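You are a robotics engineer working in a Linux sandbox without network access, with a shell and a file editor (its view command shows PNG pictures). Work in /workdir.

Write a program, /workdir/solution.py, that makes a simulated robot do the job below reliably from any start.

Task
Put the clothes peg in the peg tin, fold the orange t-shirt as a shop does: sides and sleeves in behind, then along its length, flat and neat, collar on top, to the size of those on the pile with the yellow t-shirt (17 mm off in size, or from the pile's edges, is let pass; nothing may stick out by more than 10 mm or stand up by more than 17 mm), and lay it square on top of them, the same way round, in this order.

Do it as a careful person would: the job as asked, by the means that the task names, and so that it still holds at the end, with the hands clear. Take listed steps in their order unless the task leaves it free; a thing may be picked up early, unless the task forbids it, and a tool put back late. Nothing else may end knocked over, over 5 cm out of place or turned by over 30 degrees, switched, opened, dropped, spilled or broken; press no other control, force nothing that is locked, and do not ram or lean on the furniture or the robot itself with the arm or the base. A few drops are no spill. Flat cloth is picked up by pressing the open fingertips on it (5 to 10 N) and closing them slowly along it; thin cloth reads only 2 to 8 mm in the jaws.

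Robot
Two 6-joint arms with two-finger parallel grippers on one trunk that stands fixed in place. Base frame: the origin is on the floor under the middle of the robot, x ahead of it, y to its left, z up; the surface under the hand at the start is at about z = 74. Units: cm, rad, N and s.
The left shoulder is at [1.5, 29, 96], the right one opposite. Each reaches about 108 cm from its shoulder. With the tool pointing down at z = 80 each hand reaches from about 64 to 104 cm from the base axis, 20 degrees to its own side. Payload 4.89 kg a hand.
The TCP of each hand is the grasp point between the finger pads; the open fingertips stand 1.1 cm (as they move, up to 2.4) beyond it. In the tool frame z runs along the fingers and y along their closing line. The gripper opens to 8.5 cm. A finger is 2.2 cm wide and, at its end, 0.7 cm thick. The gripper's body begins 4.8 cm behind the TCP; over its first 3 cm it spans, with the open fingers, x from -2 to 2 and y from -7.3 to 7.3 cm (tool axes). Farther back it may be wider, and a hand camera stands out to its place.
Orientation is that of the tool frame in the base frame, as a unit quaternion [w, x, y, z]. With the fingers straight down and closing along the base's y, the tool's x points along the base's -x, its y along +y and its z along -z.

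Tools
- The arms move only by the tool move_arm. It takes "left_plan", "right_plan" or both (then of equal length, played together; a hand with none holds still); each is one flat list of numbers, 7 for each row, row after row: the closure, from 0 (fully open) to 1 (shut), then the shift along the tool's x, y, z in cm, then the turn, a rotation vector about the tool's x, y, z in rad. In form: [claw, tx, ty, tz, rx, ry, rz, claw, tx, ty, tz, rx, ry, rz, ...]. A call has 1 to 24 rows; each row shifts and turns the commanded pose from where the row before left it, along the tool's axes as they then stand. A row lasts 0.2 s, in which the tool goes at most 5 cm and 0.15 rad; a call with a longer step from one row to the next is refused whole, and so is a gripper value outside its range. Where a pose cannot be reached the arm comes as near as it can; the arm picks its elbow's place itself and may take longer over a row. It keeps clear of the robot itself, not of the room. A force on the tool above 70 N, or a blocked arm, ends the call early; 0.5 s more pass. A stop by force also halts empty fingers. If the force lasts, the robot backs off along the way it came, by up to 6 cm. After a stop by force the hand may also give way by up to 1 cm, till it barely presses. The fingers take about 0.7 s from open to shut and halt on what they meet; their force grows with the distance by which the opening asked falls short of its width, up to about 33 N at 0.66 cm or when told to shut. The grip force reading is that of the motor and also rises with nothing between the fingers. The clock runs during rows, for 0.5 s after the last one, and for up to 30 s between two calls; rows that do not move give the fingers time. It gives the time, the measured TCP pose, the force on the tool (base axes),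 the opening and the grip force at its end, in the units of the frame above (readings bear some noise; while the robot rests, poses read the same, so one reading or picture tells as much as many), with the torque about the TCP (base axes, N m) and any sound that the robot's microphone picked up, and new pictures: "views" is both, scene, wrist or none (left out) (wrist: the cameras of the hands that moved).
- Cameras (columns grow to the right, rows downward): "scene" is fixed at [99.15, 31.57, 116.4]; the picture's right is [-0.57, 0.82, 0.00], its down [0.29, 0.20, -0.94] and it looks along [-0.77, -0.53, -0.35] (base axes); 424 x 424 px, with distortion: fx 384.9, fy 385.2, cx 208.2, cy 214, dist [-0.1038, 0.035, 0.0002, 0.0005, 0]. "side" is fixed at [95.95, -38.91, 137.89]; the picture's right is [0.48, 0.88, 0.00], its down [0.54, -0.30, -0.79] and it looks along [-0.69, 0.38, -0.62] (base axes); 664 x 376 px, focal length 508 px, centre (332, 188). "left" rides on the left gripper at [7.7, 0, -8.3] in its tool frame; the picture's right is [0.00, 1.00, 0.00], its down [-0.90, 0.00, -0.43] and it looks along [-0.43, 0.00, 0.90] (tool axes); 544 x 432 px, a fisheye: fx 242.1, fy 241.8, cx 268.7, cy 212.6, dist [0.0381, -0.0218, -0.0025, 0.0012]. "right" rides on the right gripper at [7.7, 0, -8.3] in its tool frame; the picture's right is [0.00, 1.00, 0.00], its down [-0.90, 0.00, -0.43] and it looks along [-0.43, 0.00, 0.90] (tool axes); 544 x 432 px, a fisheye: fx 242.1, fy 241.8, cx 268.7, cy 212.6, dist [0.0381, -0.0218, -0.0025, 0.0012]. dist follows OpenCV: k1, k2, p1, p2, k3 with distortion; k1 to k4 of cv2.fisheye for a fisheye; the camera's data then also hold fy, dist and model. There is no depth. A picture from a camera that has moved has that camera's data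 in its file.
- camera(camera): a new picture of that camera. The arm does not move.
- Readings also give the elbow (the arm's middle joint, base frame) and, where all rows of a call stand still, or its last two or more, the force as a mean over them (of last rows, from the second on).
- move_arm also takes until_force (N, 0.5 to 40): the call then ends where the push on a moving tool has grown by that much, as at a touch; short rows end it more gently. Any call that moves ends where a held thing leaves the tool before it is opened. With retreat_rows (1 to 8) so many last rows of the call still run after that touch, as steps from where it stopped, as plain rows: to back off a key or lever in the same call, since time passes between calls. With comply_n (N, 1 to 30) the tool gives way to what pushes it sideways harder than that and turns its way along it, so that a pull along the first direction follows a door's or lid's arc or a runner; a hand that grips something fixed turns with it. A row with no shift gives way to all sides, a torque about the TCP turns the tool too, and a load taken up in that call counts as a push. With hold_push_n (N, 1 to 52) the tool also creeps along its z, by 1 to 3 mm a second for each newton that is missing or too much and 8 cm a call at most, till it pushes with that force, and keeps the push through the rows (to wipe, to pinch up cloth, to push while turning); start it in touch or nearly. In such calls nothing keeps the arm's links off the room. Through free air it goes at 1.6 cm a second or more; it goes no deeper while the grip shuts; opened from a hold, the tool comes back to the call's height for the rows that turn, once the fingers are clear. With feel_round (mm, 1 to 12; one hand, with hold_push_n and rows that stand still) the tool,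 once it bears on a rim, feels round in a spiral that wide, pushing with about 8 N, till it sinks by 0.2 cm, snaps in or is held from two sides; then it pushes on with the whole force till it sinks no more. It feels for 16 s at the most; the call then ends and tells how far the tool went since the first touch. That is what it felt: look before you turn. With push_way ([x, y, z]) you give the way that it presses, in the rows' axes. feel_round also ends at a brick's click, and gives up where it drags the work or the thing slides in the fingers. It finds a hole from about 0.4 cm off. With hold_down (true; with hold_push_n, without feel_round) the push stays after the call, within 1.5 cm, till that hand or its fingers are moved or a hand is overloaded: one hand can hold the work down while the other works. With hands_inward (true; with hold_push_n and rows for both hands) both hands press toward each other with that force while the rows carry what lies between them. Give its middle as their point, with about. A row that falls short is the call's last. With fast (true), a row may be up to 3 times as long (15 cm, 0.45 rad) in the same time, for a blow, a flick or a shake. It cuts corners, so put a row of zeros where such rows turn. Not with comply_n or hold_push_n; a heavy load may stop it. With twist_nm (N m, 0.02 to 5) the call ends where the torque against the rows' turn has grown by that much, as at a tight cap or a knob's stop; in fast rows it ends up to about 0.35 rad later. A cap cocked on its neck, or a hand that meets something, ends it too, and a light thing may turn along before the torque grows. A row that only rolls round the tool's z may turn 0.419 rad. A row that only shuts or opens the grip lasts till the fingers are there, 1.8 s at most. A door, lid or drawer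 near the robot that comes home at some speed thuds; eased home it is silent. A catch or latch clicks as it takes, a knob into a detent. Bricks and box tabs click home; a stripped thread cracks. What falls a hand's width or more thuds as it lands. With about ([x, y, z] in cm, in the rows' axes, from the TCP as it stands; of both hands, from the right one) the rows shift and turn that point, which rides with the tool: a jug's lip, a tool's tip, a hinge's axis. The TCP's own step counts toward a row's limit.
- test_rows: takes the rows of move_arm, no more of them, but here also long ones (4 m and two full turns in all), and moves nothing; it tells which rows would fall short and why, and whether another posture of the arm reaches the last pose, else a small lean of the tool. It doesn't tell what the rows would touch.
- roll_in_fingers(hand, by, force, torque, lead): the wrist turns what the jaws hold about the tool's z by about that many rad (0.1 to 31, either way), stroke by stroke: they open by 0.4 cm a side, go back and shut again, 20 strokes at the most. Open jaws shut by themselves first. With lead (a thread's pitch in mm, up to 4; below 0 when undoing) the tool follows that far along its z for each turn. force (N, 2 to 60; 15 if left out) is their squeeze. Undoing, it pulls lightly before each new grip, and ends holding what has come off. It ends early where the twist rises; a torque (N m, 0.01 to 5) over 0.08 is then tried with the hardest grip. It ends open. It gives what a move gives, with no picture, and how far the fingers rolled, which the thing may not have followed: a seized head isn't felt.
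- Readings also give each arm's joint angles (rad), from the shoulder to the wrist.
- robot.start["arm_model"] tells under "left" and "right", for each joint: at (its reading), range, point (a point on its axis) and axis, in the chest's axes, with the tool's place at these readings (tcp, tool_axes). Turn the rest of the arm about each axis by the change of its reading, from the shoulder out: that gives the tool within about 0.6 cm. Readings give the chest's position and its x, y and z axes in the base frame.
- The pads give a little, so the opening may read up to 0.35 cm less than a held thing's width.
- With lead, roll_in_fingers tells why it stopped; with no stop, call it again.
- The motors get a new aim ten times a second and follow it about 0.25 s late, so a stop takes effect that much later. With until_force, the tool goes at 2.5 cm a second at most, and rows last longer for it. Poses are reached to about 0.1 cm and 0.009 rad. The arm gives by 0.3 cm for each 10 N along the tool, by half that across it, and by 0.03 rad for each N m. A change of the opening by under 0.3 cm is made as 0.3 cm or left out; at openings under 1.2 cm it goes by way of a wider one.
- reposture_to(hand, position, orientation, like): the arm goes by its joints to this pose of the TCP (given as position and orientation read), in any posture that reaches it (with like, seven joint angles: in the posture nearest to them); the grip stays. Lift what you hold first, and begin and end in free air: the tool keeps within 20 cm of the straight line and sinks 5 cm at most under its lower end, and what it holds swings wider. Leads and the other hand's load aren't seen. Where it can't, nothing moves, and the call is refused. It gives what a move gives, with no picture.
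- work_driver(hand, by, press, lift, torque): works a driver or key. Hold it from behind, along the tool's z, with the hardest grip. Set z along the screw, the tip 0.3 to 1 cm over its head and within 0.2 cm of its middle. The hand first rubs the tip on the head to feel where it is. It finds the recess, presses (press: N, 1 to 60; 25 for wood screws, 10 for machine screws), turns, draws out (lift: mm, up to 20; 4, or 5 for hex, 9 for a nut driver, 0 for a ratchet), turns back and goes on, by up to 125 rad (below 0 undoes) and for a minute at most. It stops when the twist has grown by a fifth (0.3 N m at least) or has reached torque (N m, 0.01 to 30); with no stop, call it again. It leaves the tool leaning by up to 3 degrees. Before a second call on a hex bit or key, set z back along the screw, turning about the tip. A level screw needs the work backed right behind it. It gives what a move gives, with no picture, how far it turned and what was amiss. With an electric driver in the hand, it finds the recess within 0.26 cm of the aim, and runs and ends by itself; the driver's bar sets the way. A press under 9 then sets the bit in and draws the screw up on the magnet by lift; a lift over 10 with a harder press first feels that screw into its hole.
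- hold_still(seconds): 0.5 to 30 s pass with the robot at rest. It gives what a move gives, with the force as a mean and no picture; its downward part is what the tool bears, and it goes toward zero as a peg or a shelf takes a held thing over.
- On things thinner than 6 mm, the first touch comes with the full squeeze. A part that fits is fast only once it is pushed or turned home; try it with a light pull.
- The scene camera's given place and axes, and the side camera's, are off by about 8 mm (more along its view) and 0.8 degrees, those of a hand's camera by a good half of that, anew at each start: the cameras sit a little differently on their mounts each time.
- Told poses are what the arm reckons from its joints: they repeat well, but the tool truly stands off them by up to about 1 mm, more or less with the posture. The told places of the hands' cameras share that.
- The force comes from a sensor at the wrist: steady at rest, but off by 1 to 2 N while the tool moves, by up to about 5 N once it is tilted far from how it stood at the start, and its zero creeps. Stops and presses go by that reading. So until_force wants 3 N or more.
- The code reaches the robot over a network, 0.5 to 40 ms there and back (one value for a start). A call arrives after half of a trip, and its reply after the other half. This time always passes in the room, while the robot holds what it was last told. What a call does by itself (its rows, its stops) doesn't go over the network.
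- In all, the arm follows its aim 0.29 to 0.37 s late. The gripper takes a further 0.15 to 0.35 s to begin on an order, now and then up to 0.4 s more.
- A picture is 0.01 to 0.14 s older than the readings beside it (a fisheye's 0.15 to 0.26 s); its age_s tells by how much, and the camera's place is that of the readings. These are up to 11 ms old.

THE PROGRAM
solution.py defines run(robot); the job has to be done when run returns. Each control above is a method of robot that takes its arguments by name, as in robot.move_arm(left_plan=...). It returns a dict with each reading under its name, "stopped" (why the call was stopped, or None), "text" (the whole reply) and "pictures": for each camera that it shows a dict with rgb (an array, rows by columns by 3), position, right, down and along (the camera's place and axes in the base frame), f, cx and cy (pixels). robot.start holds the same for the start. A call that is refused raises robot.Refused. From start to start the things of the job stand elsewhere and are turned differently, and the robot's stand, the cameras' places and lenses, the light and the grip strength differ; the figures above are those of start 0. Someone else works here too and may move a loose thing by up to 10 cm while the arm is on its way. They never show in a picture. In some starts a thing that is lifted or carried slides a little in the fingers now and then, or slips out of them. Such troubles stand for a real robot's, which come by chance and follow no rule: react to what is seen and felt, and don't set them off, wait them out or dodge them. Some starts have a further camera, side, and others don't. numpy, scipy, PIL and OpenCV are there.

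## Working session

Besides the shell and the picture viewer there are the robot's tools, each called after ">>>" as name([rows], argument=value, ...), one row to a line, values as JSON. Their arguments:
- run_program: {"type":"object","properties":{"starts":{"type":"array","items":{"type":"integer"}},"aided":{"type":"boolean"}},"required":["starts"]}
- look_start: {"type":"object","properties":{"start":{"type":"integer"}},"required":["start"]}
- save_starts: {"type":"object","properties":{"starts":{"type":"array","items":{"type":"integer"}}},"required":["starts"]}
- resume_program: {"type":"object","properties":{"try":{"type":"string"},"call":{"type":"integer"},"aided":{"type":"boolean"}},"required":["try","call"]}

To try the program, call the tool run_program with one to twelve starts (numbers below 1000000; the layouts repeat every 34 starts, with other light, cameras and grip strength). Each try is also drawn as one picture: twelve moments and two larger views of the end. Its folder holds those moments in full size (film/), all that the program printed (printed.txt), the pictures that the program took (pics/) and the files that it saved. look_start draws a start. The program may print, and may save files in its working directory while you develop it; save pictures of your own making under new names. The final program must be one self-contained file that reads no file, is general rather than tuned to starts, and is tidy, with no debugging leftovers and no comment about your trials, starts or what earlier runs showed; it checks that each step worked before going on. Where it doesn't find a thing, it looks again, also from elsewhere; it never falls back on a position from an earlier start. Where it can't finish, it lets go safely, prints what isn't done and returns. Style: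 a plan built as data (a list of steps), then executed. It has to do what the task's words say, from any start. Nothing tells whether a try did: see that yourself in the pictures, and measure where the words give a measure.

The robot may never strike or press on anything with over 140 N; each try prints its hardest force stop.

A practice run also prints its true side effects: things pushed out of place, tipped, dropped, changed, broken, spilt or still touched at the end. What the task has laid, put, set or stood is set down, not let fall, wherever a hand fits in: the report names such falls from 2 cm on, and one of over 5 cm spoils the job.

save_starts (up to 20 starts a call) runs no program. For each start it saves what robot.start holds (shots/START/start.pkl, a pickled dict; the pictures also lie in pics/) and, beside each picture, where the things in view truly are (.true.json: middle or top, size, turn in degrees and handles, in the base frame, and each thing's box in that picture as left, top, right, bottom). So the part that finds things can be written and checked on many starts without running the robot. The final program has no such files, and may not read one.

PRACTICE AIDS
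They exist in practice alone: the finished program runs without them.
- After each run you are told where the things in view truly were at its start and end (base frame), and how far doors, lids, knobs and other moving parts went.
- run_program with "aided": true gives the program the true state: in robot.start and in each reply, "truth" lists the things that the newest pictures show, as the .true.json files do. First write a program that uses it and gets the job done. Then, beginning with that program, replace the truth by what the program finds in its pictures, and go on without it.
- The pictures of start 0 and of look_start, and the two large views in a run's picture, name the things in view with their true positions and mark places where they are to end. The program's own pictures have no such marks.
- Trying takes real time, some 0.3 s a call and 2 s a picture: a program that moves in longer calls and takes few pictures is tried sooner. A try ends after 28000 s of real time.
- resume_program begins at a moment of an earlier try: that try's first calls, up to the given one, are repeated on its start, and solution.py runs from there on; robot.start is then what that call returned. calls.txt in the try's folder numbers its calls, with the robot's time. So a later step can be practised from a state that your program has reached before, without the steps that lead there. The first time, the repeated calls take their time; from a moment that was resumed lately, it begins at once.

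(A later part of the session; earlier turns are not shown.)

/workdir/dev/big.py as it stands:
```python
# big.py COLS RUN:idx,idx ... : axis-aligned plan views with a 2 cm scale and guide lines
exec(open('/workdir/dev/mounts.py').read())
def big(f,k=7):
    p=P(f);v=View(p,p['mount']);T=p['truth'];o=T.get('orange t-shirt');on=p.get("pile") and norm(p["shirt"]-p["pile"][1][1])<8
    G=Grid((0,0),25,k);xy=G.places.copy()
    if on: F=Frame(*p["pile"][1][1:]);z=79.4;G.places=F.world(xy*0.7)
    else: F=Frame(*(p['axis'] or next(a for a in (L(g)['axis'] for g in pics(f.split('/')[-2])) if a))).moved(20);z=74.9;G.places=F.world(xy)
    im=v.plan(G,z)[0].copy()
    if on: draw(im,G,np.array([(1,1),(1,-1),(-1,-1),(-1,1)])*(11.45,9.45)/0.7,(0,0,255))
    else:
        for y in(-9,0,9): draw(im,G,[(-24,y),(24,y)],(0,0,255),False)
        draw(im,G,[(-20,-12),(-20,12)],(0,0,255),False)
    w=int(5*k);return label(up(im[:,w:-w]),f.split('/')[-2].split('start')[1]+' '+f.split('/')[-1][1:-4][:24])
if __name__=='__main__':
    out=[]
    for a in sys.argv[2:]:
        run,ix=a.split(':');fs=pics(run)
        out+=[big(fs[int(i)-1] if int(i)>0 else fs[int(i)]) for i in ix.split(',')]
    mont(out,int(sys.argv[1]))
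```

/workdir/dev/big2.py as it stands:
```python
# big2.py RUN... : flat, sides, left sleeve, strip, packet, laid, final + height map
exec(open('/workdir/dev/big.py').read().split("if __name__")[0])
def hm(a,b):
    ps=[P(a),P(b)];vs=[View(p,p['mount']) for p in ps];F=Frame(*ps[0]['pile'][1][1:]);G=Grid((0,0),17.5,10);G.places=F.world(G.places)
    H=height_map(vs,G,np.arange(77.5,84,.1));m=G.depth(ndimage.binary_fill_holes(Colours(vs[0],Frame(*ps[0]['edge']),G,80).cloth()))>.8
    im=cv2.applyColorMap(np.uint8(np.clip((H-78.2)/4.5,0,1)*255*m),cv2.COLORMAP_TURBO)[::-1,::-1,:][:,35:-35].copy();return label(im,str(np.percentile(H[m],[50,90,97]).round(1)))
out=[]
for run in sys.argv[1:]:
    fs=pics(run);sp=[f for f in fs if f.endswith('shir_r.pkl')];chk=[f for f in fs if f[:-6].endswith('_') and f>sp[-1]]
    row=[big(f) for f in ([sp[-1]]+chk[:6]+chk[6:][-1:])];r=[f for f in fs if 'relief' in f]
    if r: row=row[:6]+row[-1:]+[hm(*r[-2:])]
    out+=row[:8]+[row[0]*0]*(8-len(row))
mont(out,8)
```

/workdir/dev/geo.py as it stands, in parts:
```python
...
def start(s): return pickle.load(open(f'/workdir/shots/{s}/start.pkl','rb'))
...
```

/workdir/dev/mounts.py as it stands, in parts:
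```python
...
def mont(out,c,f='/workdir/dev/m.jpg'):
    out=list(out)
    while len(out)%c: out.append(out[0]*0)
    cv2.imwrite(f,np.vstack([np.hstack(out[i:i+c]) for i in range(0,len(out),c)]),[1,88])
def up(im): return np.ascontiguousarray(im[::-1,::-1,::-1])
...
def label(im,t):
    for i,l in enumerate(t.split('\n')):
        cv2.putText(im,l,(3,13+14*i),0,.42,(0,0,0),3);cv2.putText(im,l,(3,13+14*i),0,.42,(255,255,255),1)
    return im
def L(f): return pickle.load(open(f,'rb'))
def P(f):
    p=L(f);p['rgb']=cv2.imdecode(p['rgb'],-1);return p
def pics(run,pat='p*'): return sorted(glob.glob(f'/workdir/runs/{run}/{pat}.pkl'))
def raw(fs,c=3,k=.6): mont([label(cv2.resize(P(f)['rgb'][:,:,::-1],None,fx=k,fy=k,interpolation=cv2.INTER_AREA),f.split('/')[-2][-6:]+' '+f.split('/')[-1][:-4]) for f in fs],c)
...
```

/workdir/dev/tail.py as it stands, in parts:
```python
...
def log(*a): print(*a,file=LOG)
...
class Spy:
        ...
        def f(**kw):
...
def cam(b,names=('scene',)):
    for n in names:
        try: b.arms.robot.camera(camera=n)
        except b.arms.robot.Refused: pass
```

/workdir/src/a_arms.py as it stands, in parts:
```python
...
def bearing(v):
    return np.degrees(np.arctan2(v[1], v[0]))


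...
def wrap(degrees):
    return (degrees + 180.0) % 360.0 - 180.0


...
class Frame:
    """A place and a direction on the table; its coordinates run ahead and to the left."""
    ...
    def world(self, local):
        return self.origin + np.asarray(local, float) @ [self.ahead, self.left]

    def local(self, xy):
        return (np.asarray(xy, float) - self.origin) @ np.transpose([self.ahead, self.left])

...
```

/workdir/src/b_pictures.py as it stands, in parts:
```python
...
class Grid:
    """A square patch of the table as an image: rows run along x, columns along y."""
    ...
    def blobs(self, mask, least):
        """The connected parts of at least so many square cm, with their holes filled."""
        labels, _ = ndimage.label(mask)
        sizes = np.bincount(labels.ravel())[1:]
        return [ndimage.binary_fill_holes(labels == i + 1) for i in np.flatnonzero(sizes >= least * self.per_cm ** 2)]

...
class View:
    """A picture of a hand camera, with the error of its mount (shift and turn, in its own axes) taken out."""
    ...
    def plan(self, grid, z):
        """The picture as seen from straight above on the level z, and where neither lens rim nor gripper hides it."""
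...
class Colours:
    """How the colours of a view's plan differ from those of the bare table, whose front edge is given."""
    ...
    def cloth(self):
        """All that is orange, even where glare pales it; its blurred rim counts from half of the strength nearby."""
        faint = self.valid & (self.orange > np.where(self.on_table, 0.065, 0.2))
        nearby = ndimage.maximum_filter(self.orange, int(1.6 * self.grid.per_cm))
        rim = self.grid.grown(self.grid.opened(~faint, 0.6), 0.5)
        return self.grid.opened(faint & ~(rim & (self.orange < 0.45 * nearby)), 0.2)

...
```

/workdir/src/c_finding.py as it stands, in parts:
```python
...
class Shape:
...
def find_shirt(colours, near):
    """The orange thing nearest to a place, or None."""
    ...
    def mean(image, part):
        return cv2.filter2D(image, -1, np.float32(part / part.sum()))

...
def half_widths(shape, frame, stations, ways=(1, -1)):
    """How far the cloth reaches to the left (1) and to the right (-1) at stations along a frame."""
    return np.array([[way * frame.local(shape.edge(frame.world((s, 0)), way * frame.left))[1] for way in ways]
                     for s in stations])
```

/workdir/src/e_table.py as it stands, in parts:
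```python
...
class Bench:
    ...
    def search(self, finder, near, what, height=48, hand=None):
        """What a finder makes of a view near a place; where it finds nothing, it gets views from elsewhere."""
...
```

View /workdir/dev/m.jpg

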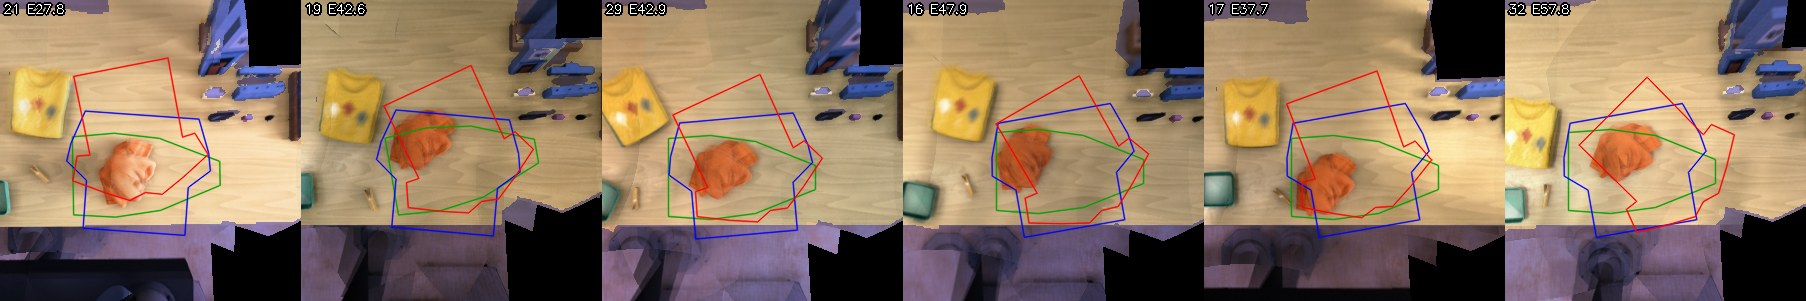

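```bash
cd /workdir; cat dev/mounts.py; cat > dev/lat.py <<'E'
# lat.py BATCH... : lateral centre of packet before lifting (in the grip frame) vs. after laying
exec(open('/workdir/dev/mounts.py').read());import re
for d in sum((sorted(glob.glob(f'/workdir/runs/{a}_*')) for a in sys.argv[1:]),[]):
    run=d.split('/')[-1];s=open(d+'/log.txt').read()
    if '== 9' not in s: continue
    part=s.split('== 9')[-1];m=re.search(r'pinch \{l:B\(\[(.*?), (.*?)\],out(.*?)\) r:B\(\[(.*?), (.*?)\]',part);v=list(map(float,m.groups()))
    l,r=np.array(v[:2]),np.array(v[3:]);grip=Frame((l+r)/2,bearing(l-r)-90)
    before=re.findall(r'pic (p\d+_\S*_r)\n',s.split('== 9')[0]+part[:m.start()])
    before=[b for b in before if 'draw' not in b][-1]
    p=P(f'{d}/{before}.pkl');V=View(p,p['mount']);c=grip.world((-7,0));sh=find_shirt(Colours(V,Frame(*p['edge']),Grid(c,25,6),75.1),c)
    if sh is None: continue
    loc=grip.local(sh.outline);o=p['truth']['orange t-shirt'];tc=grip.local(np.array(o['corners'])[:,:2])
    after=re.findall(r'pic (p\d+__[rl])\n',part)
    if not after: continue
    q=L(f'{d}/{after[0]}.pkl');T=q['truth'];y=T['folded yellow t-shirt'];F=Frame(y['centre'][:2],y['yaw']+90);oc=F.local(np.array(T['orange t-shirt']['corners'])[:,:2]);E=Frame(*q['pile'][1][1:])
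    ax=re.search(r'easiest_axes -> (.*)',part)[1]
    print(run,f"L{int(run[9:])%34:2d} pre y {loc[:,1].min():.1f}..{loc[:,1].max():.1f} mid {(loc[:,1].min()+loc[:,1].max())/2:+.1f} truthmid {(tc[:,1].min()+tc[:,1].max())/2:+.1f} | post {oc[:,1].min():.1f}..{oc[:,1].max():.1f} mid {(oc[:,1].min()+oc[:,1].max())/2:+.1f} x {oc[:,0].min():.1f}..{oc[:,0].max():.1f} est {F.local(E.origin).round(1)} turn {wrap(E.angle-grip.angle):.0f} {ax}")
E
python3 dev/lat.py 051 052
```

```text
import sys,time;sys.path.insert(0,'/workdir/dev')
from geo import *
for f in sorted(glob.glob('/workdir/src/*.py')): exec(compile(open(f).read(),f,'exec'))
np.set_printoptions(precision=2,suppress=True,linewidth=200)
def mont(out,c,f='/workdir/dev/m.jpg'):
    out=list(out)
    while len(out)%c: out.append(out[0]*0)
    cv2.imwrite(f,np.vstack([np.hstack(out[i:i+c]) for i in range(0,len(out),c)]),[1,88])
def up(im): return np.ascontiguousarray(im[::-1,::-1,::-1])
def draw(im,G,pts,col=(0,0,255),closed=True):
    cv2.polylines(im,[np.int32((np.asarray(pts)-G.origin)*G.per_cm*8)[:,::-1].copy()],closed,col,1,cv2.LINE_AA,3)
def label(im,t):
    for i,l in enumerate(t.split('\n')):
        cv2.putText(im,l,(3,13+14*i),0,.42,(0,0,0),3);cv2.putText(im,l,(3,13+14*i),0,.42,(255,255,255),1)
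    return im
def L(f): return pickle.load(open(f,'rb'))
def P(f):
    p=L(f);p['rgb']=cv2.imdecode(p['rgb'],-1);return p
def pics(run,pat='p*'): return sorted(glob.glob(f'/workdir/runs/{run}/{pat}.pkl'))
def raw(fs,c=3,k=.6): mont([label(cv2.resize(P(f)['rgb'][:,:,::-1],None,fx=k,fy=k,interpolation=cv2.INTER_AREA),f.split('/')[-2][-6:]+' '+f.split('/')[-1][:-4]) for f in fs],c)
def last_mounts(run):
    M={}
    for f in pics(run): M[f[-5]]=L(f)['mount']
    return M
051_start304 L32 pre y -8.8..9.3 mid +0.3 truthmid +0.7 | post -8.0..7.7 mid -0.1 x -11.0..12.5 est [-0.1 -0. ] turn -54 {l:yaw-42,lean8 r:yaw138,lean24}
051_start322 L16 pre y -9.6..8.9 mid -0.3 truthmid -0.3 | post -8.2..9.4 mid +0.6 x -10.7..9.4 est [-0.1  0.1] turn -67 {l:yaw-40,lean12 r:yaw140,lean12}
051_start332 L26 pre y -8.2..8.3 mid +0.1 truthmid -0.3 | post -8.8..8.6 mid -0.1 x -11.5..9.7 est [0.  0.1] turn -33 {l:yaw-58,lean4 r:yaw122,lean20}
051_start340 L 0 pre y -8.6..9.0 mid +0.2 truthmid +0.3 | post -7.4..10.4 mid +1.5 x -11.5..9.4 est [0.5 0.1] turn 8 {l:yaw-74,lean0 r:yaw106,lean0}
051_start455 L13 pre y -8.6..8.5 mid -0.0 truthmid -0.5 | post -8.7..9.1 mid +0.2 x -11.7..9.2 est [-0.1 -0.1] turn -11 {l:yaw-64,lean0 r:yaw116,lean4}
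051_start457 L15 pre y -9.0..9.8 mid +0.4 truthmid -0.2 | post -6.8..7.9 mid +0.5 x -10.3..13.2 est [0.2 0.5] turn 16 {l:yaw-93,lean0 r:yaw87,lean16}
051_start459 L17 pre y -8.3..8.8 mid +0.2 truthmid +0.0 | post -7.0..7.6 mid +0.3 x -11.3..11.8 est [ 0.1 -0.1] turn -18 {l:yaw-71,lean0 r:yaw109,lean0}
051_start464 L22 pre y -8.8..8.6 mid -0.1 truthmid -0.5 | post -8.1..7.5 mid -0.3 x -10.3..10.4 est [0.2 0. ] turn -12 {l:yaw-54,lean4 r:yaw126,lean0}
051_start467 L25 pre y -8.5..8.4 mid -0.0 truthmid -0.2 | post -7.6..8.8 mid +0.6 x -11.7..8.8 est [-0.1  0.1] turn -24 {l:yaw-88,lean4 r:yaw92,lean24}
052_start511 L 1 pre y -8.5..9.9 mid +0.7 truthmid +0.9 | post -9.3..9.3 mid +0.0 x -10.4..10.2 est [-0.1  0.1] turn 1 {l:yaw-61,lean0 r:yaw119,lean0}
052_start518 L 8 pre y -8.5..9.0 mid +0.3 truthmid +0.4 | post -7.6..8.0 mid +0.2 x -10.7..11.7 est [0.1 0.1] turn -32 {l:yaw-49,lean4 r:yaw131,lean16}
052_start519 L 9 pre y -9.6..9.6 mid +0.0 truthmid +0.0 | post -9.2..10.5 mid +0.7 x -10.3..7.9 est [0.2 0. ] turn -26 {l:yaw-79,lean0 r:yaw101,lean0}
052_start525 L15 pre y -8.6..8.8 mid +0.1 truthmid +0.3 | post -10.3..8.3 mid -1.0 x -10.4..9.8 est [-0.1  0. ] turn -21 {l:yaw-57,lean0 r:yaw123,lean16}
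052_start526 L16 pre y -9.0..9.5 mid +0.2 truthmid +0.6 | post -9.5..8.6 mid -0.5 x -11.4..10.3 est [-0.1  0.1] turn -37 {l:yaw-65,lean8 r:yaw115,lean12}
052_start527 L17 pre y -8.7..8.7 mid +0.0 truthmid +0.2 | post -7.3..11.0 mid +1.8 x -10.9..12.0 est [ 0. -0.] turn -17 {l:yaw-72,lean0 r:yaw108,lean0}
052_start529 L19 pre y -8.5..9.9 mid +0.7 truthmid +1.1 | post -7.2..10.4 mid +1.6 x -11.1..11.4 est [-0.   0.2] turn -30 {l:yaw-66,lean12 r:yaw114,lean4}
052_start535 L25 pre y -8.9..8.5 mid -0.2 truthmid -0.1 | post -11.0..8.0 mid -1.5 x -10.4..10.0 est [ 0.1 -0. ] turn -20 {l:yaw-91,lean4 r:yaw89,lean24}
052_start538 L28 pre y -9.1..8.9 mid -0.1 truthmid +0.4 | post -8.9..8.1 mid -0.4 x -10.6..10.3 est [0.  0.1] turn -6 {l:yaw-64,lean4 r:yaw116,lean4}
052_start539 L29 pre y -9.5..9.3 mid -0.1 truthmid +0.0 | post -9.1..9.6 mid +0.2 x -10.0..10.9 est [ 0. -0.] turn 7 {l:yaw-65,lean12 r:yaw115,lean4}
052_start542 L32 pre y -8.7..8.8 mid +0.0 truthmid +0.2 | post -9.9..9.3 mid -0.3 x -11.2..9.2 est [-0.2 -0.1] turn -52 {l:yaw-44,lean8 r:yaw136,lean24}
```

```bash
cd /workdir; python3 dev/big2.py 052_start527 052_start529 052_start535 052_start525 051_start340
```

```text
(no output)
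```

View /workdir/dev/m.jpg

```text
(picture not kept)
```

```bash
cd /workdir; cat > /tmp/a.py <<'E'
exec(open('/workdir/dev/mounts.py').read())
fs=[pics(f'052_start{s}','p*lay_on*_l')[-1] for s in (527,529,535,525,511,519)]
raw(fs,3,.9)
E
python3 /tmp/a.py
```

```text
(no output)
```

View /workdir/dev/m.jpg

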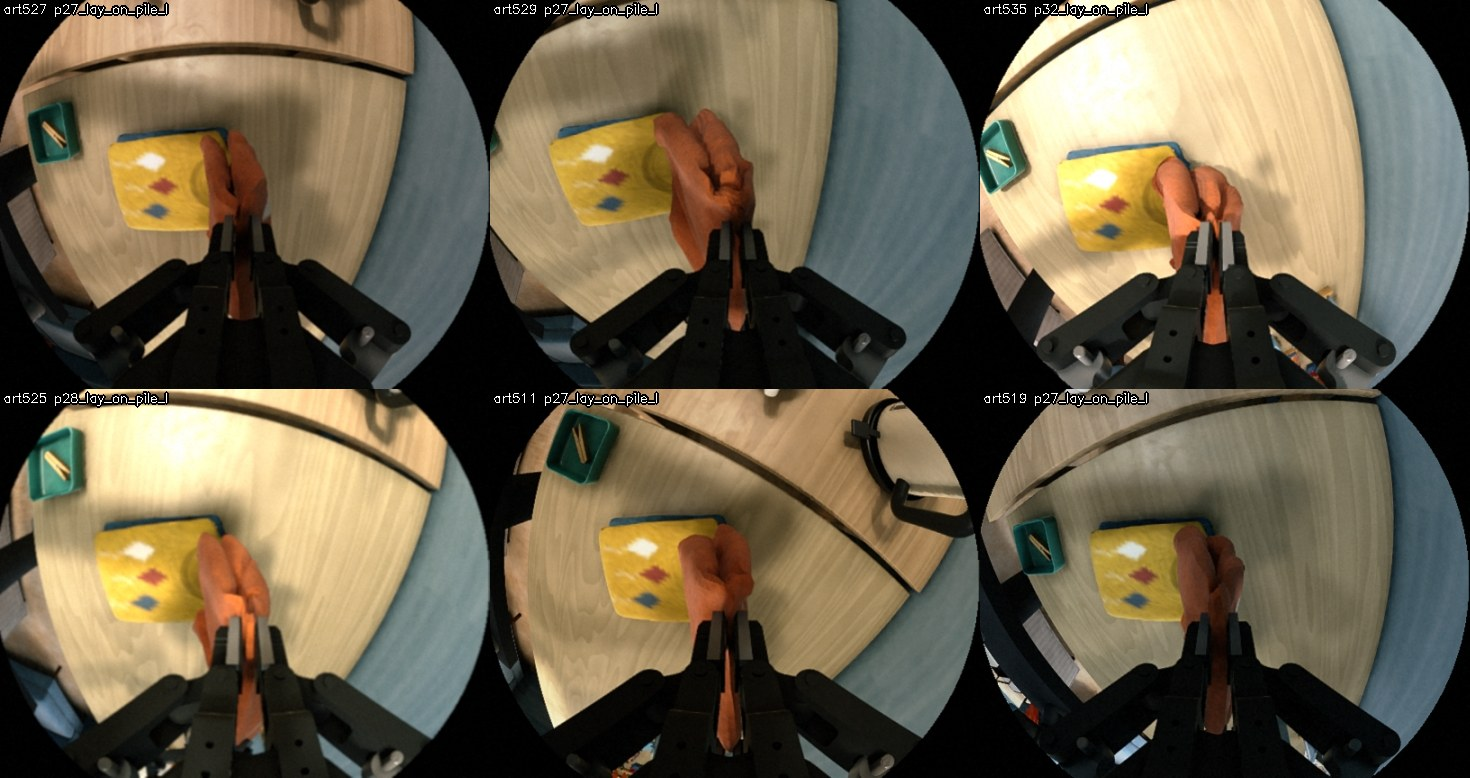

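```bash
cd /workdir; cat > dev/hangq.py <<'E'
exec(open('/workdir/dev/mounts.py').read());import re
rows=[]
for d in sum((sorted(glob.glob(f'/workdir/runs/{a}_*')) for a in sys.argv[1:]),[]):
    run=d.split('/')[-1];s=open(d+'/log.txt').read()
    fs=pics(run,'p*lay_on*_l')
    if not fs or '== 9' not in s: continue
    part=s.split('== 9')[-1];after=re.findall(r'pic (p\d+__[rl])\n',part)
    if not after: continue
    p=P(fs[-1]);F=Frame(*p['pile'][1][1:]);V=View(p,p['mount'],0.5);e=[]
    for z in (80,84,88):
        G=Grid(F.world((11,5)),14,8);C=Colours(V,Frame(*p['edge']),G,z);m=max(G.blobs(C.cloth(),3),key=np.sum,default=None)
        if m is None: break
        loc=F.local(G.places[m]);e.append((np.percentile(loc[:,1],99.7),loc[loc[:,1]>loc[:,1].max()-2.5,0].min(),loc[loc[:,1]>loc[:,1].max()-2.5,0].max()))
    if len(e)<3: continue
    q=P(f'{d}/{after[0]}.pkl');W=View(q,q['mount']);sh=find_shirt(Colours(W,Frame(*q['edge']),Grid(F.origin,22,8),79.4),F.origin);loc=F.local(sh.outline)
    H=half_widths(sh,F,[-8,0,6]);cam=F.local(V.position[:2])
    print(run,'hang',np.array(e)[:,0].round(1),'x',np.array(e)[0,1:].round(1),'cam',cam.round(1),round(V.position[2],1),'final',loc[:,1].max().round(1),H[:,0].round(1),'R',loc[:,1].min().round(1),'x',loc[:,0].min().round(1),loc[:,0].max().round(1))
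    rows.append([*np.array(e)[:,0],loc[:,1].max(),*np.array(e)[0,1:],loc[:,0].max()])
rows=np.array(rows)
for i in range(3): print(i,(rows[:,3]-rows[:,i]).mean().round(2),(rows[:,3]-rows[:,i]).std().round(2),rows[:,3].std().round(2))
print(np.corrcoef(rows[:,4:].T))
E
python3 dev/hangq.py 049 050 051 052
```

```text
049_start455 hang [ 8.8  9.4 10.1] x [ 6.  11.7] cam [10.9 14. ] 109.8 final 9.5 [7.2 8.7 9.4] R -9.8 x -11.6 9.9
049_start457 hang [ 9.6 10.3 11. ] x [ 7.3 11.6] cam [11.3 15.1] 111.5 final 11.8 [ 9.1 10.7 11.7] R -10.0 x -10.1 12.5
049_start460 hang [7.5 8.4 9.2] x [ 5.5 12.5] cam [11.3 13.9] 109.2 final 8.6 [8.4 7.8 8.5] R -9.3 x -10.6 10.8
049_start463 hang [8.2 9.  9.9] x [ 6.3 12.2] cam [10.7 14.3] 108.9 final 9.8 [8.5 9.3 9.7] R -9.7 x -11.5 10.8
049_start464 hang [8.1 8.9 9.7] x [ 4.7 12.5] cam [11.1 14.4] 110.1 final 9.6 [8.8 9.2 9.4] R -8.2 x -11.4 10.6
049_start465 hang [ 9.9 10.5 11. ] x [ 6.6 10.9] cam [11.9 13.9] 109.7 final 10.9 [ 7.4  9.6 10.9] R -9.1 x -11.5 11.8
049_start466 hang [7.7 8.6 9.4] x [ 6.4 14.1] cam [11.9 14.1] 109.6 final 9.4 [8.9 9.1 9.3] R -9.3 x -11.3 11.8
049_start467 hang [ 8.8  9.4 10. ] x [10.2 13.2] cam [ 8.9 13.3] 109.7 final 10.5 [ 8.2  9.8 10.2] R -9.0 x -11.8 11.1
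049_start469 hang [ 8.5  9.3 10. ] x [ 5.4 13.2] cam [11.6 14. ] 109.1 final 9.1 [7.9 7.8 8.7] R -9.5 x -10.2 12.1
050_start304 hang [ 9.9 10.5 11.1] x [ 7.9 13.5] cam [ 7.3 14.2] 109.8 final 11.2 [ 9.6 10.7 10.8] R -9.3 x -11.7 10.4
050_start457 hang [6.3 7.5 8.6] x [ 7.2 14.6] cam [11.4 15.3] 112.1 final 9.8 [8.6 9.  9.6] R -8.9 x -10.3 12.5
050_start473 hang [ 7.8  8.9 10.1] x [ 6.4 13.6] cam [10.6 15.9] 108.6 final 10.7 [ 9.5  9.6 10.1] R -10.2 x -11.4 12.2
051_start304 hang [7.1 8.3 9.4] x [ 7.5 14.3] cam [ 8.1 15.3] 108.4 final 9.4 [9.2 9.2 8.7] R -8.2 x -11.3 12.1
051_start322 hang [ 8.9  9.9 11.1] x [ 7.4 16.2] cam [ 5.9 16.4] 105.3 final 10.0 [9.5 9.9 9.8] R -9.4 x -11.3 11.4
051_start332 hang [7.1 8.3 9.5] x [ 7.1 15. ] cam [ 8.3 15.6] 109.0 final 9.0 [7.3 8.8 9. ] R -9.6 x -11.8 11.9
051_start340 hang [ 8.6  9.4 10.3] x [ 5.3 11.7] cam [11.7 14.8] 109.5 final 10.3 [ 8.8  9.8 10.1] R -8.3 x -12.5 10.3
051_start455 hang [7.7 8.5 9.3] x [ 4.2 13.2] cam [11.2 13.9] 109.4 final 9.8 [7.9 9.7 9.1] R -8.9 x -12.3 10.6
051_start457 hang [5.8 6.9 8.2] x [ 5.5 14.7] cam [10.8 15.1] 112.1 final 9.7 [7.3 9.6 7.7] R -7.3 x -10.7 12.9
051_start459 hang [6.7 7.7 8.7] x [ 5.2 15. ] cam [10.5 14.3] 109.9 final 8.7 [8.5 8.6 7.5] R -8.3 x -11.7 12.3
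051_start464 hang [7.3 8.4 9.4] x [ 5.9 11.7] cam [11.3 15.2] 109.7 final 7.9 [6.9 7.7 7.8] R -9.5 x -11.0 11.1
051_start467 hang [7.3 8.  8.8] x [ 6.2 14.2] cam [ 8.6 12.9] 109.8 final 9.3 [7.2 9.2 8.9] R -8.5 x -11.9 10.2
052_start511 hang [8.4 9.2 9.9] x [ 4.5 13. ] cam [11.1 13.6] 108.1 final 9.9 [9.4 9.6 9.4] R -9.8 x -11.1 12.2
052_start518 hang [7.  8.1 9.2] x [ 4.9 11.1] cam [ 9.5 15. ] 108.7 final 8.8 [8.6 8.2 7.4] R -8.6 x -11.3 11.2
052_start519 hang [ 8.4  9.2 10.1] x [ 5.3 13.1] cam [11.7 14.5] 109.4 final 10.1 [ 9.4  9.6 10. ] R -9.8 x -10.8 10.8
052_start525 hang [7.2 8.3 9.3] x [ 7.1 13.6] cam [10.2 14.6] 108.6 final 8.9 [8.5 8.2 8.9] R -10.6 x -11.1 12.0
052_start526 hang [6.9 8.2 9.5] x [ 6.1 15.6] cam [ 6.5 15.9] 106.4 final 9.1 [8.9 9.  8.9] R -10.5 x -11.9 11.7
052_start527 hang [ 9.2  9.9 10.6] x [ 6.4 13.4] cam [10.8 14.5] 110.3 final 10.7 [ 8.9 10.1 10.7] R -7.6 x -11.3 11.4
052_start529 hang [ 9.3 10.3 11.4] x [ 6.9 16.5] cam [ 8.3 16.8] 108.5 final 11.6 [10.6 11.2 11.2] R -8.5 x -11.2 12.0
052_start535 hang [7.4 8.2 8.9] x [ 6.3 15.5] cam [ 9.3 13.4] 110.5 final 9.0 [7.3 8.2 8.9] R -11.7 x -11.5 11.8
052_start538 hang [8.  8.9 9.8] x [ 5.8 13.1] cam [10.2 14.5] 108.3 final 10.0 [9.  9.4 9.9] R -9.7 x -11.2 11.9
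052_start539 hang [ 8.7  9.7 10.7] x [ 5.5 13.3] cam [11.4 15.9] 108.3 final 10.1 [ 9.1  9.7 10. ] R -9.9 x -11.1 12.5
052_start542 hang [ 9.   9.8 10.7] x [ 5.8 14.1] cam [ 8.2 15.1] 107.9 final 9.8 [8.6 9.6 9.7] R -10.0 x -11.5 10.6
0 1.73 0.73 0.86
1 0.84 0.66 0.86
2 -0.07 0.63 0.86
[[1.   0.24 0.11]
 [0.24 1.   0.35]
 [0.11 0.35 1.  ]]
```

```bash
cd /workdir; cat > dev/corr.py <<'E'
exec(open('/workdir/dev/mounts.py').read());import re
rows=[]
def shape(f,c,z):
    q=P(f);return find_shirt(Colours(View(q,q['mount']),Frame(*q['edge']),Grid(c,34,5),z),c),q
for d in sum((sorted(glob.glob(f'/workdir/runs/{a}_*')) for a in sys.argv[1:]),[]):
    run=d.split('/')[-1];s=open(d+'/log.txt').read()
    if '== 9' not in s: continue
    after=re.findall(r'pic (p\d+__[rl])\n',s.split('== 9')[-1])
    if not after: continue
    g=lambda i:f"{d}/"+re.findall(r'pic (p\d+_\S*_r)\n',s.rsplit(f'== {i} ',1)[0])[-1]+'.pkl'
    A=Frame(*L(g(5))['axis']);c=A.world((20,0))
    sh,_=shape(g(3),c,74.4);l=A.local(sh.outline);reach=[(w*l[:,1]).max() for w in(1,-1)];nk=A.local(L(g(3))['truth']['orange t-shirt']['neck'][:2])
    sh,_=shape(g(5),c,74.4);l=A.local(sh.outline);reach2=[(w*l[:,1]).max() for w in(1,-1)]
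    sh,q=shape(g(7),c,75);l=A.local(sh.outline);st=[(w*l[l[:,0]<12,1]).max() for w in(1,-1)];nk2=A.local(q['truth']['orange t-shirt']['neck'][:2])
    F=Frame(*L(f'{d}/{after[0]}.pkl')['pile'][1][1:]);sh,q=shape(f'{d}/{after[0]}.pkl',F.origin,79.4);l=F.local(sh.outline);fin=[(w*l[:,1]).max() for w in(1,-1)];nk3=F.local(q['truth']['orange t-shirt']['neck'][:2])
    H=half_widths(sh,F,[-8,-3,2,6])
    print(run[:3],run[9:],'reach',np.round(reach,1),np.round(reach2,1),'strip',np.round(st,1),'neck',nk[1].round(1),nk2[1].round(1),nk3[1].round(1),'final',np.round(fin,1),f'w {sum(fin):.1f} (+{sum(fin)-sum(st):.1f})','W',H.sum(1).round(1),'mid',((H[:,0]-H[:,1])/2).round(1))
E
python3 dev/corr.py 049 050 051 052
```

```text
049 455 reach [19.8 23.7] [18.6 20.3] strip [10.2  8.4] neck -0.1 -0.0 -1.6 final [9.5 9.8] w 19.3 (+0.6) W [14.6 16.3 17.9 19. ] mid [-0.1 -0.2  0.  -0.1]
049 457 reach [19.5 20.7] [17.  20.9] strip [7.7 8. ] neck -1.0 -1.8 -2.4 final [11.8  9.9] w 21.7 (+6.1) W [14.9 18.1 20.5 21.7] mid [1.7 1.1 0.7 0.9]
049 460 reach [19.8 24. ] [18.7 20.7] strip [10.1  8. ] neck -0.6 -0.6 -1.5 final [8.6 9.3] w 17.9 (+-0.2) W [16.4 16.3 17.4 17.8] mid [ 0.1 -0.4 -0.5 -0.4]
049 463 reach [24.6 23.6] [22.4 21.7] strip [8.3 8.3] neck -0.5 -1.0 -0.4 final [9.7 9.7] w 19.4 (+2.9) W [16.3 17.6 18.5 19.2] mid [0.5 0.3 0.1 0.1]
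049 464 reach [19.1 23.7] [18.7 21.6] strip [8.6 8.4] neck -0.9 -1.7 -1.4 final [9.6 8.1] w 17.7 (+0.8) W [16.8 16.9 17.1 17.4] mid [0.4 0.5 0.7 0.7]
049 465 reach [20.  20.2] [17.7 19.1] strip [ 9.6 10.3] neck -0.4 -1.3 1.9 final [10.9  9.1] w 19.9 (+0.1) W [14.  16.7 19.  18.9] mid [0.3 0.4 0.8 1.3]
049 466 reach [24.5 23.5] [21.5 21.3] strip [8.2 8.3] neck -0.3 -0.7 -0.4 final [9.4 9.2] w 18.7 (+2.1) W [16.5 17.6 18.2 18.6] mid [0.6 0.1 0.2 0.1]
049 467 reach [23.9 23.4] [21.5 21.1] strip [8.6 9.1] neck -0.3 -0.4 2.7 final [10.4  9. ] w 19.4 (+1.8) W [15.9 17.1 19.1 18.2] mid [0.4 0.6 0.7 1.1]
049 469 reach [20.  24.3] [18.3 20.5] strip [8.9 7.9] neck 0.0 -0.5 -2.1 final [9.1 9.4] w 18.5 (+1.6) W [16.7 16.2 17.6 17.9] mid [-0.4 -0.6 -0.4 -0.2]
050 304 reach [20.1 23.9] [19.1 22.4] strip [8.4 8.6] neck -0.6 -0.9 -0.8 final [11.1  9.4] w 20.5 (+3.5) W [18.  19.4 20.1 20.1] mid [0.5 0.7 0.9 0.8]
050 457 reach [19.4 20.6] [17.3 18.5] strip [8.1 9.5] neck -0.9 -0.9 -0.1 final [9.8 8.9] w 18.7 (+1.0) W [14.3 16.1 17.1 17.7] mid [1.4 0.9 0.5 0.7]
050 473 reach [17.  22.6] [17.9 20.3] strip [9.1 7.9] neck -1.3 0.1 -0.4 final [10.6 10.2] w 20.8 (+3.8) W [17.8 18.6 19.7 20. ] mid [0.6 0.4 0.5 0.1]
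051 304 reach [23.3 22.7] [22.  21.2] strip [7.5 8.4] neck -0.7 -1.5 -0.7 final [9.5 8.2] w 17.7 (+1.7) W [16.8 17.3 17.1 16. ] mid [0.8 0.8 0.5 0.6]
051 322 reach [20.4 24.2] [19.6 21. ] strip [9.  8.1] neck -0.3 0.6 1.7 final [9.9 9.4] w 19.4 (+2.3) W [18.4 19.1 19.2 18.8] mid [0.3 0.3 0.3 0.4]
051 332 reach [21. 24.] [19.3 20.6] strip [7.6 8. ] neck -0.2 -0.6 -1.0 final [8.9 9.6] w 18.5 (+2.8) W [15.1 16.5 18.3 18.3] mid [-0.3 -0.5 -0.3 -0.3]
051 340 reach [19.9 24.7] [18.6 21.9] strip [9.  8.3] neck -0.4 -0.4 0.4 final [10.3  8.3] w 18.7 (+1.3) W [17.1 17.2 18.2 17.5] mid [0.2 0.7 1.1 1.4]
051 455 reach [19.  22.5] [18.9 20.2] strip [7.6 8.3] neck -0.2 0.3 0.5 final [9.8 8.9] w 18.7 (+2.8) W [16.5 17.9 18.2 17.7] mid [-0.5  0.1  0.4  0.4]
051 457 reach [23.8 24.8] [21.5 22. ] strip [6.6 8.9] neck -1.6 -4.7 -1.4 final [9.7 7.2] w 16.9 (+1.4) W [14.  16.4 14.8 13.6] mid [0.2 1.  1.4 0.9]
051 459 reach [23.7 24.5] [21.4 22. ] strip [6.9 8.4] neck -0.4 -2.5 -2.2 final [8.8 8.4] w 17.2 (+1.9) W [15.7 16.3 16.9 15.9] mid [ 0.7  0.3  0.1 -0.4]
051 464 reach [20.6 21.4] [19.6 19.9] strip [7.3 8.6] neck 0.6 -0.3 -0.4 final [7.8 9.5] w 17.3 (+1.4) W [15.7 16.6 17.3 16.9] mid [-1.  -0.8 -0.8 -0.8]
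051 467 reach [21.8 23. ] [21.2 20.6] strip [8.6 7.9] neck -0.1 -0.3 0.5 final [9.3 8.5] w 17.8 (+1.4) W [14.9 16.9 17.6 16.8] mid [-0.2  0.4  0.5  0.4]
052 511 reach [24.1 23.1] [21.5 20.6] strip [8.5 8. ] neck -0.5 -0.1 -0.6 final [9.9 9.8] w 19.7 (+3.3) W [16.7 17.6 19.3 19.2] mid [ 1.   0.8  0.2 -0.1]
052 518 reach [24.8 23.5] [22.7 21.7] strip [7.3 8.3] neck -0.2 -1.1 -0.4 final [8.8 8.6] w 17.4 (+1.8) W [16.7 17.1 16.4 15.6] mid [ 0.3  0.   0.  -0.4]
052 519 reach [18.9 22.5] [18.5 21.1] strip [9.8 8.5] neck -0.7 -0.1 -1.5 final [10.1  9.8] w 19.9 (+1.6) W [18.5 19.  19.4 19.7] mid [0.2 0.1 0.  0.2]
052 525 reach [23.9 24. ] [21.9 21.6] strip [8.5 8.1] neck -0.5 -0.4 -1.8 final [ 8.9 10.5] w 19.5 (+2.8) W [16.6 17.2 18.  19.2] mid [ 0.1 -0.2 -0.6 -0.8]
052 526 reach [21.5 24.5] [19.7 21.9] strip [9.8 7.8] neck -0.7 -0.4 -4.1 final [ 9.1 10.5] w 19.6 (+2.0) W [17.7 18.7 19.2 19.4] mid [ 0.1 -0.4 -0.5 -0.7]
052 527 reach [18.  22.4] [17.8 21.1] strip [9.2 8.2] neck -0.9 -1.0 0.6 final [10.7  7.7] w 18.4 (+1.0) W [15.9 16.9 18.1 18.1] mid [1.  1.  1.4 1.7]
052 529 reach [19.4 24.3] [18.6 22.7] strip [9.4 8.3] neck -0.7 -0.5 -2.2 final [11.6  8.5] w 20.1 (+2.4) W [17.8 18.7 19.6 19.4] mid [1.7 1.6 1.7 1.5]
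052 535 reach [24.  22.7] [21.5 21. ] strip [9.4 7.8] neck -0.2 0.0 -2.5 final [ 9.  11.6] w 20.7 (+3.5) W [16.3 17.6 19.7 20.5] mid [-0.9 -1.5 -1.1 -1.3]
052 538 reach [20.7 21.8] [19.1 20.2] strip [8.7 8.4] neck -0.3 -0.8 -0.6 final [10.   9.7] w 19.7 (+2.6) W [17.3 17.7 18.9 19.4] mid [0.5 0.3 0.1 0.1]
052 539 reach [20.8 24.3] [19.  21.3] strip [9.8 8.4] neck 0.1 0.1 -1.4 final [10.1  9.9] w 20.0 (+1.8) W [18.3 18.7 19.5 19.9] mid [ 0.  -0.1  0.1  0.1]
052 542 reach [23.7 24.4] [21.8 21.3] strip [8.3 8.7] neck -0.3 0.0 -2.3 final [ 9.8 10. ] w 19.8 (+2.8) W [17.6 18.8 19.4 19.6] mid [-0.3 -0.2  0.  -0.1]
```

```bash
cd /workdir; cat > /tmp/a.py <<'E'
exec(open('/workdir/dev/mounts.py').read());import re
out=[]
for s in (519,526,527,529,538,539,511,518,525,535,542):
    run=f'052_start{s}';fs=[f for f in pics(run) if f.endswith('shir_r.pkl')];log=open(f'/workdir/runs/{run}/log.txt').read()
    seen=re.findall(r'pic (p\d+_spread_shir_r)\n\s+see_shirt',log);col=[]
    for n in seen[-2:]:
        p=P(f'/workdir/runs/{run}/{n}.pkl');G=Grid(p['truth']['orange t-shirt']['centre'][:2],32,5);col.append(label(up(View(p,p['mount']).plan(G,74.5)[0]),f'{s} {n} {len(seen)}'))
    out.append(np.vstack(col))
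    print(s,re.findall(r'lay_by_hem.*\n.*room_for -> (.*)',log))
mont(out,6)
E
python3 /tmp/a.py
```

```text
519 ['F([42.6, -38.2],15.0)']
526 ['F([52.9, -46.5],30.0)']
527 ['F([43.7, -39.0],20.0)']
529 ['F([50.6, -45.9],25.0)']
538 ['F([49.8, -41.5],25.0)']
539 ['F([47.9, -48.1],25.0)']
511 ['F([44.0, -28.0],25.0)']
518 ['F([60.2, -33.3],39.0)']
525 ['F([57.7, -31.6],35.0)']
535 ['F([53.6, -0.0],0.0)', 'F([53.6, -0.0],0.0)']
542 ['F([65.8, -39.8],45.0)']
```

View /workdir/dev/m.jpg

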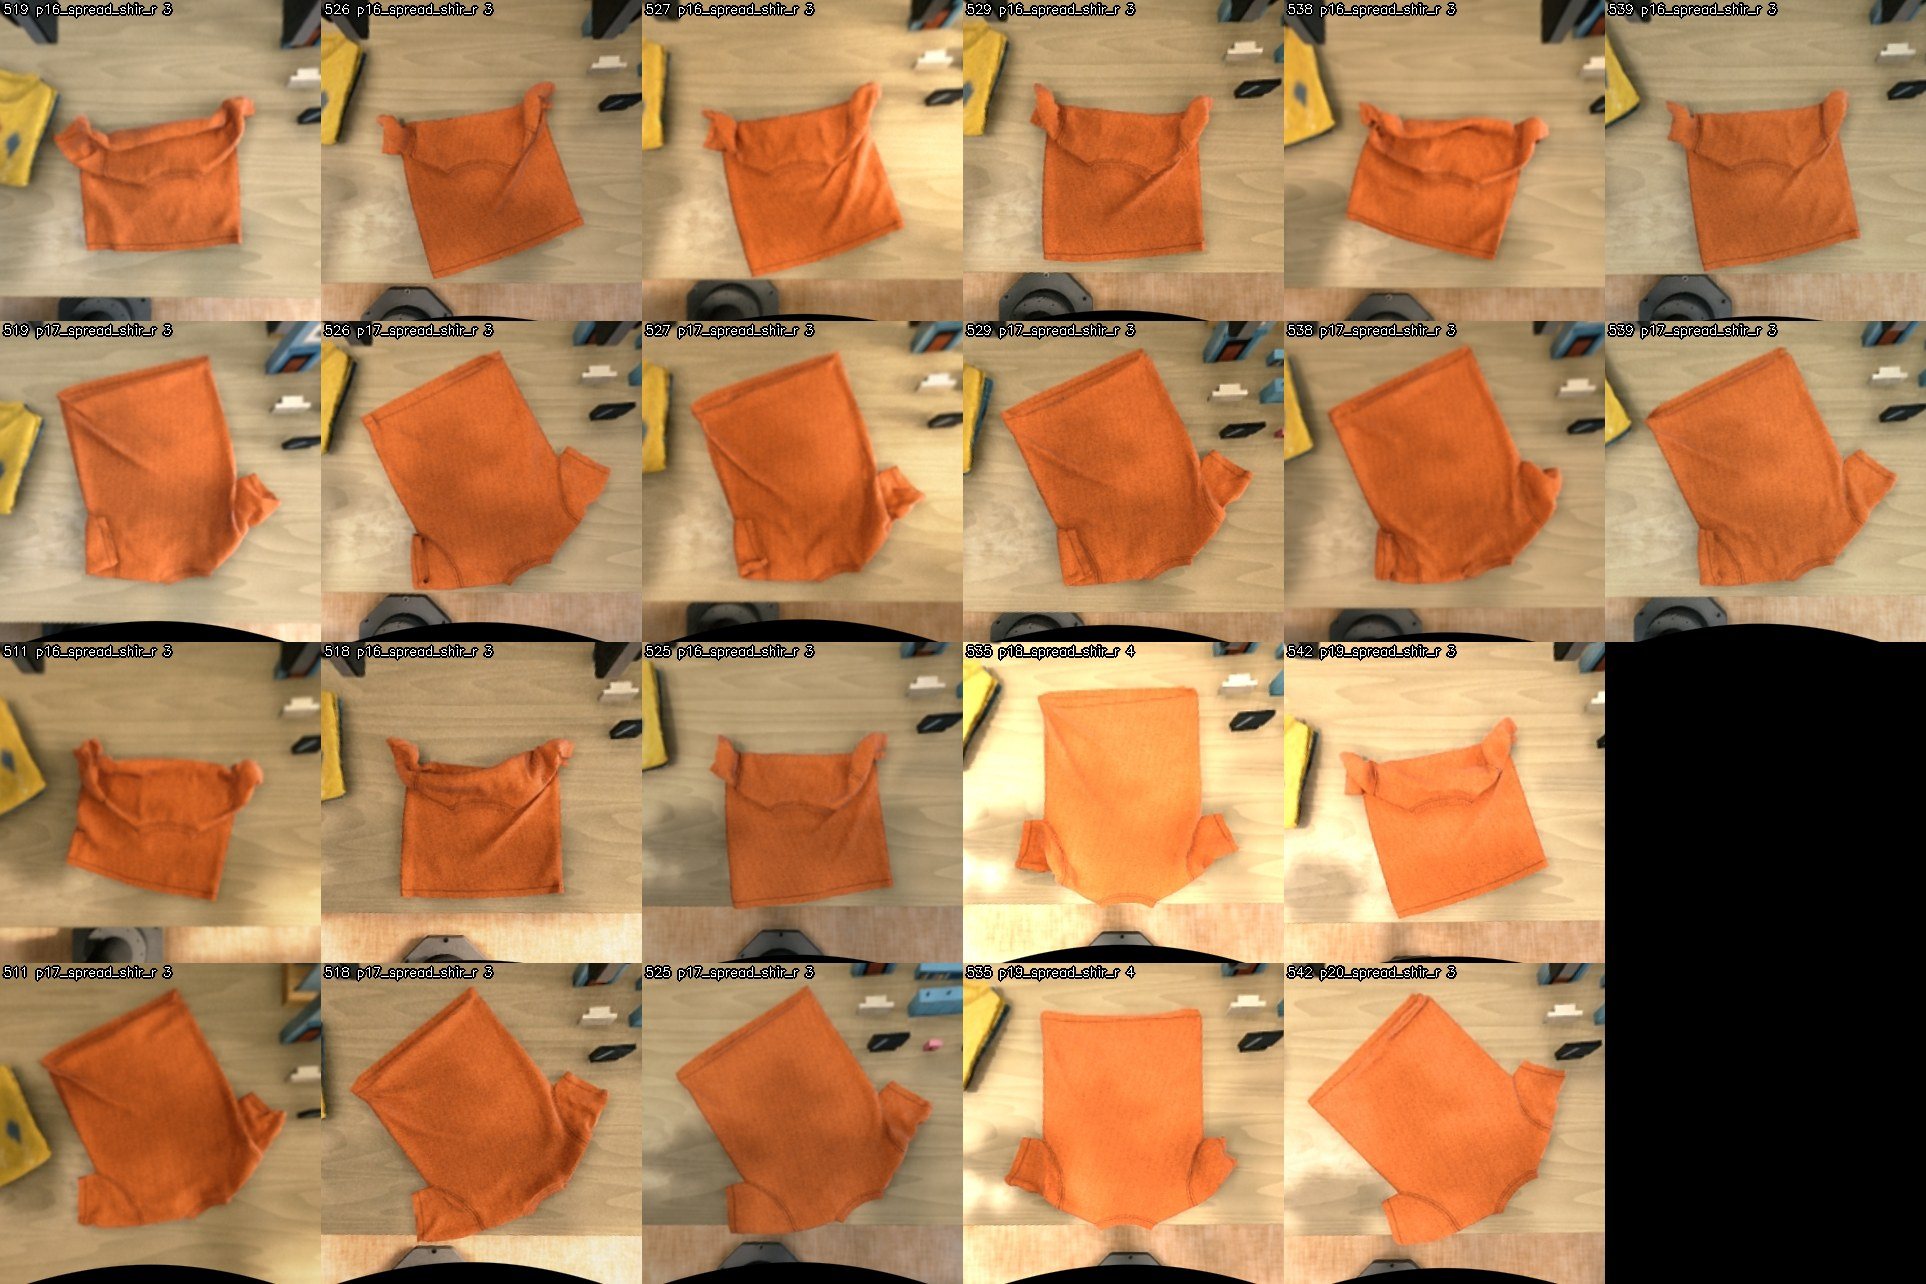

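```bash
cd /workdir; ls runs/052_start519/film; cat > /tmp/a.py <<'E'
exec(open('/workdir/dev/mounts.py').read());import re,os
out=[]
for d in sorted(glob.glob('/workdir/runs/04[6-9]_*')+glob.glob('/workdir/runs/05*')):
    s=open(d+'/log.txt').read()
    for t in re.findall(r'(\S+)s tauten 17',s):
        for f in sorted(glob.glob(d+'/film/*')):
            m=re.search(r'(\d+(?:\.\d+)?)s',os.path.basename(f))
            if m and -2.5<float(m[1])-float(t)<9: print(f,round(float(m[1])-float(t),1))
E
python3 /tmp/a.py
```

```text
00_0s.png
01_20s.png
02_57s.png
03_76s.png
04_95s.png
05_115s.png
06_145s.png
07_174s.png
08_206s.png
09_246s.png
10_290s.png
11_338s.png
/workdir/runs/046_start340/film/09_143s.png 8.1
/workdir/runs/046_start342/film/06_139s.png -0.3
/workdir/runs/046_start346/film/06_135s.png 0.4
/workdir/runs/046_start347/film/06_139s.png 6.9
/workdir/runs/046_start352/film/06_138s.png 3.9
/workdir/runs/046_start355/film/06_136s.png 0.8
/workdir/runs/046_start365/film/06_133s.png -0.4
/workdir/runs/046_start369/film/06_136s.png 0.0
/workdir/runs/049_start457/film/05_137s.png -0.3
/workdir/runs/049_start462/film/04_141s.png 0.2
/workdir/runs/049_start464/film/06_141s.png 3.3
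/workdir/runs/049_start465/film/08_288s.png 8.1
/workdir/runs/049_start466/film/06_142s.png -0.4
/workdir/runs/049_start473/film/05_148s.png 7.6
/workdir/runs/049_start473/film/06_176s.png 2.5
/workdir/runs/051_start315/film/08_463s.png 2.2
/workdir/runs/051_start332/film/07_197s.png 0.1
/workdir/runs/051_start340/film/07_197s.png 3.5
/workdir/runs/051_start455/film/07_193s.png 5.0
/workdir/runs/052_start511/film/06_152s.png 3.2
/workdir/runs/052_start518/film/06_145s.png 0.3
/workdir/runs/052_start519/film/06_145s.png 0.2
/workdir/runs/052_start526/film/06_144s.png 0.9
/workdir/runs/052_start527/film/06_145s.png 0.5
/workdir/runs/052_start529/film/06_144s.png -0.4
/workdir/runs/052_start538/film/06_144s.png 0.3
/workdir/runs/052_start542/film/06_154s.png 0.3
```

```bash
cd /workdir; cat > /tmp/a.py <<'E'
exec(open('/workdir/dev/mounts.py').read());import re,os
fs='052_start519/film/06_145s 052_start526/film/06_144s 052_start527/film/06_145s 052_start529/film/06_144s 052_start538/film/06_144s 052_start518/film/06_145s 049_start464/film/06_141s 051_start340/film/07_197s 051_start455/film/07_193s 046_start347/film/06_139s 049_start473/film/05_148s 046_start340/film/09_143s'.split()
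ims=[cv2.imread(f'/workdir/runs/{f}.png') for f in fs];print([i.shape for i in ims])
mont([label(cv2.resize(i,(480,480)),f) for i,f in zip(ims,fs)],4)
E
python3 /tmp/a.py
```

```text
[(400, 640, 3), (400, 640, 3), (400, 640, 3), (400, 640, 3), (400, 640, 3), (400, 640, 3), (400, 640, 3), (400, 640, 3), (400, 640, 3), (400, 640, 3), (400, 640, 3), (400, 640, 3)]
```

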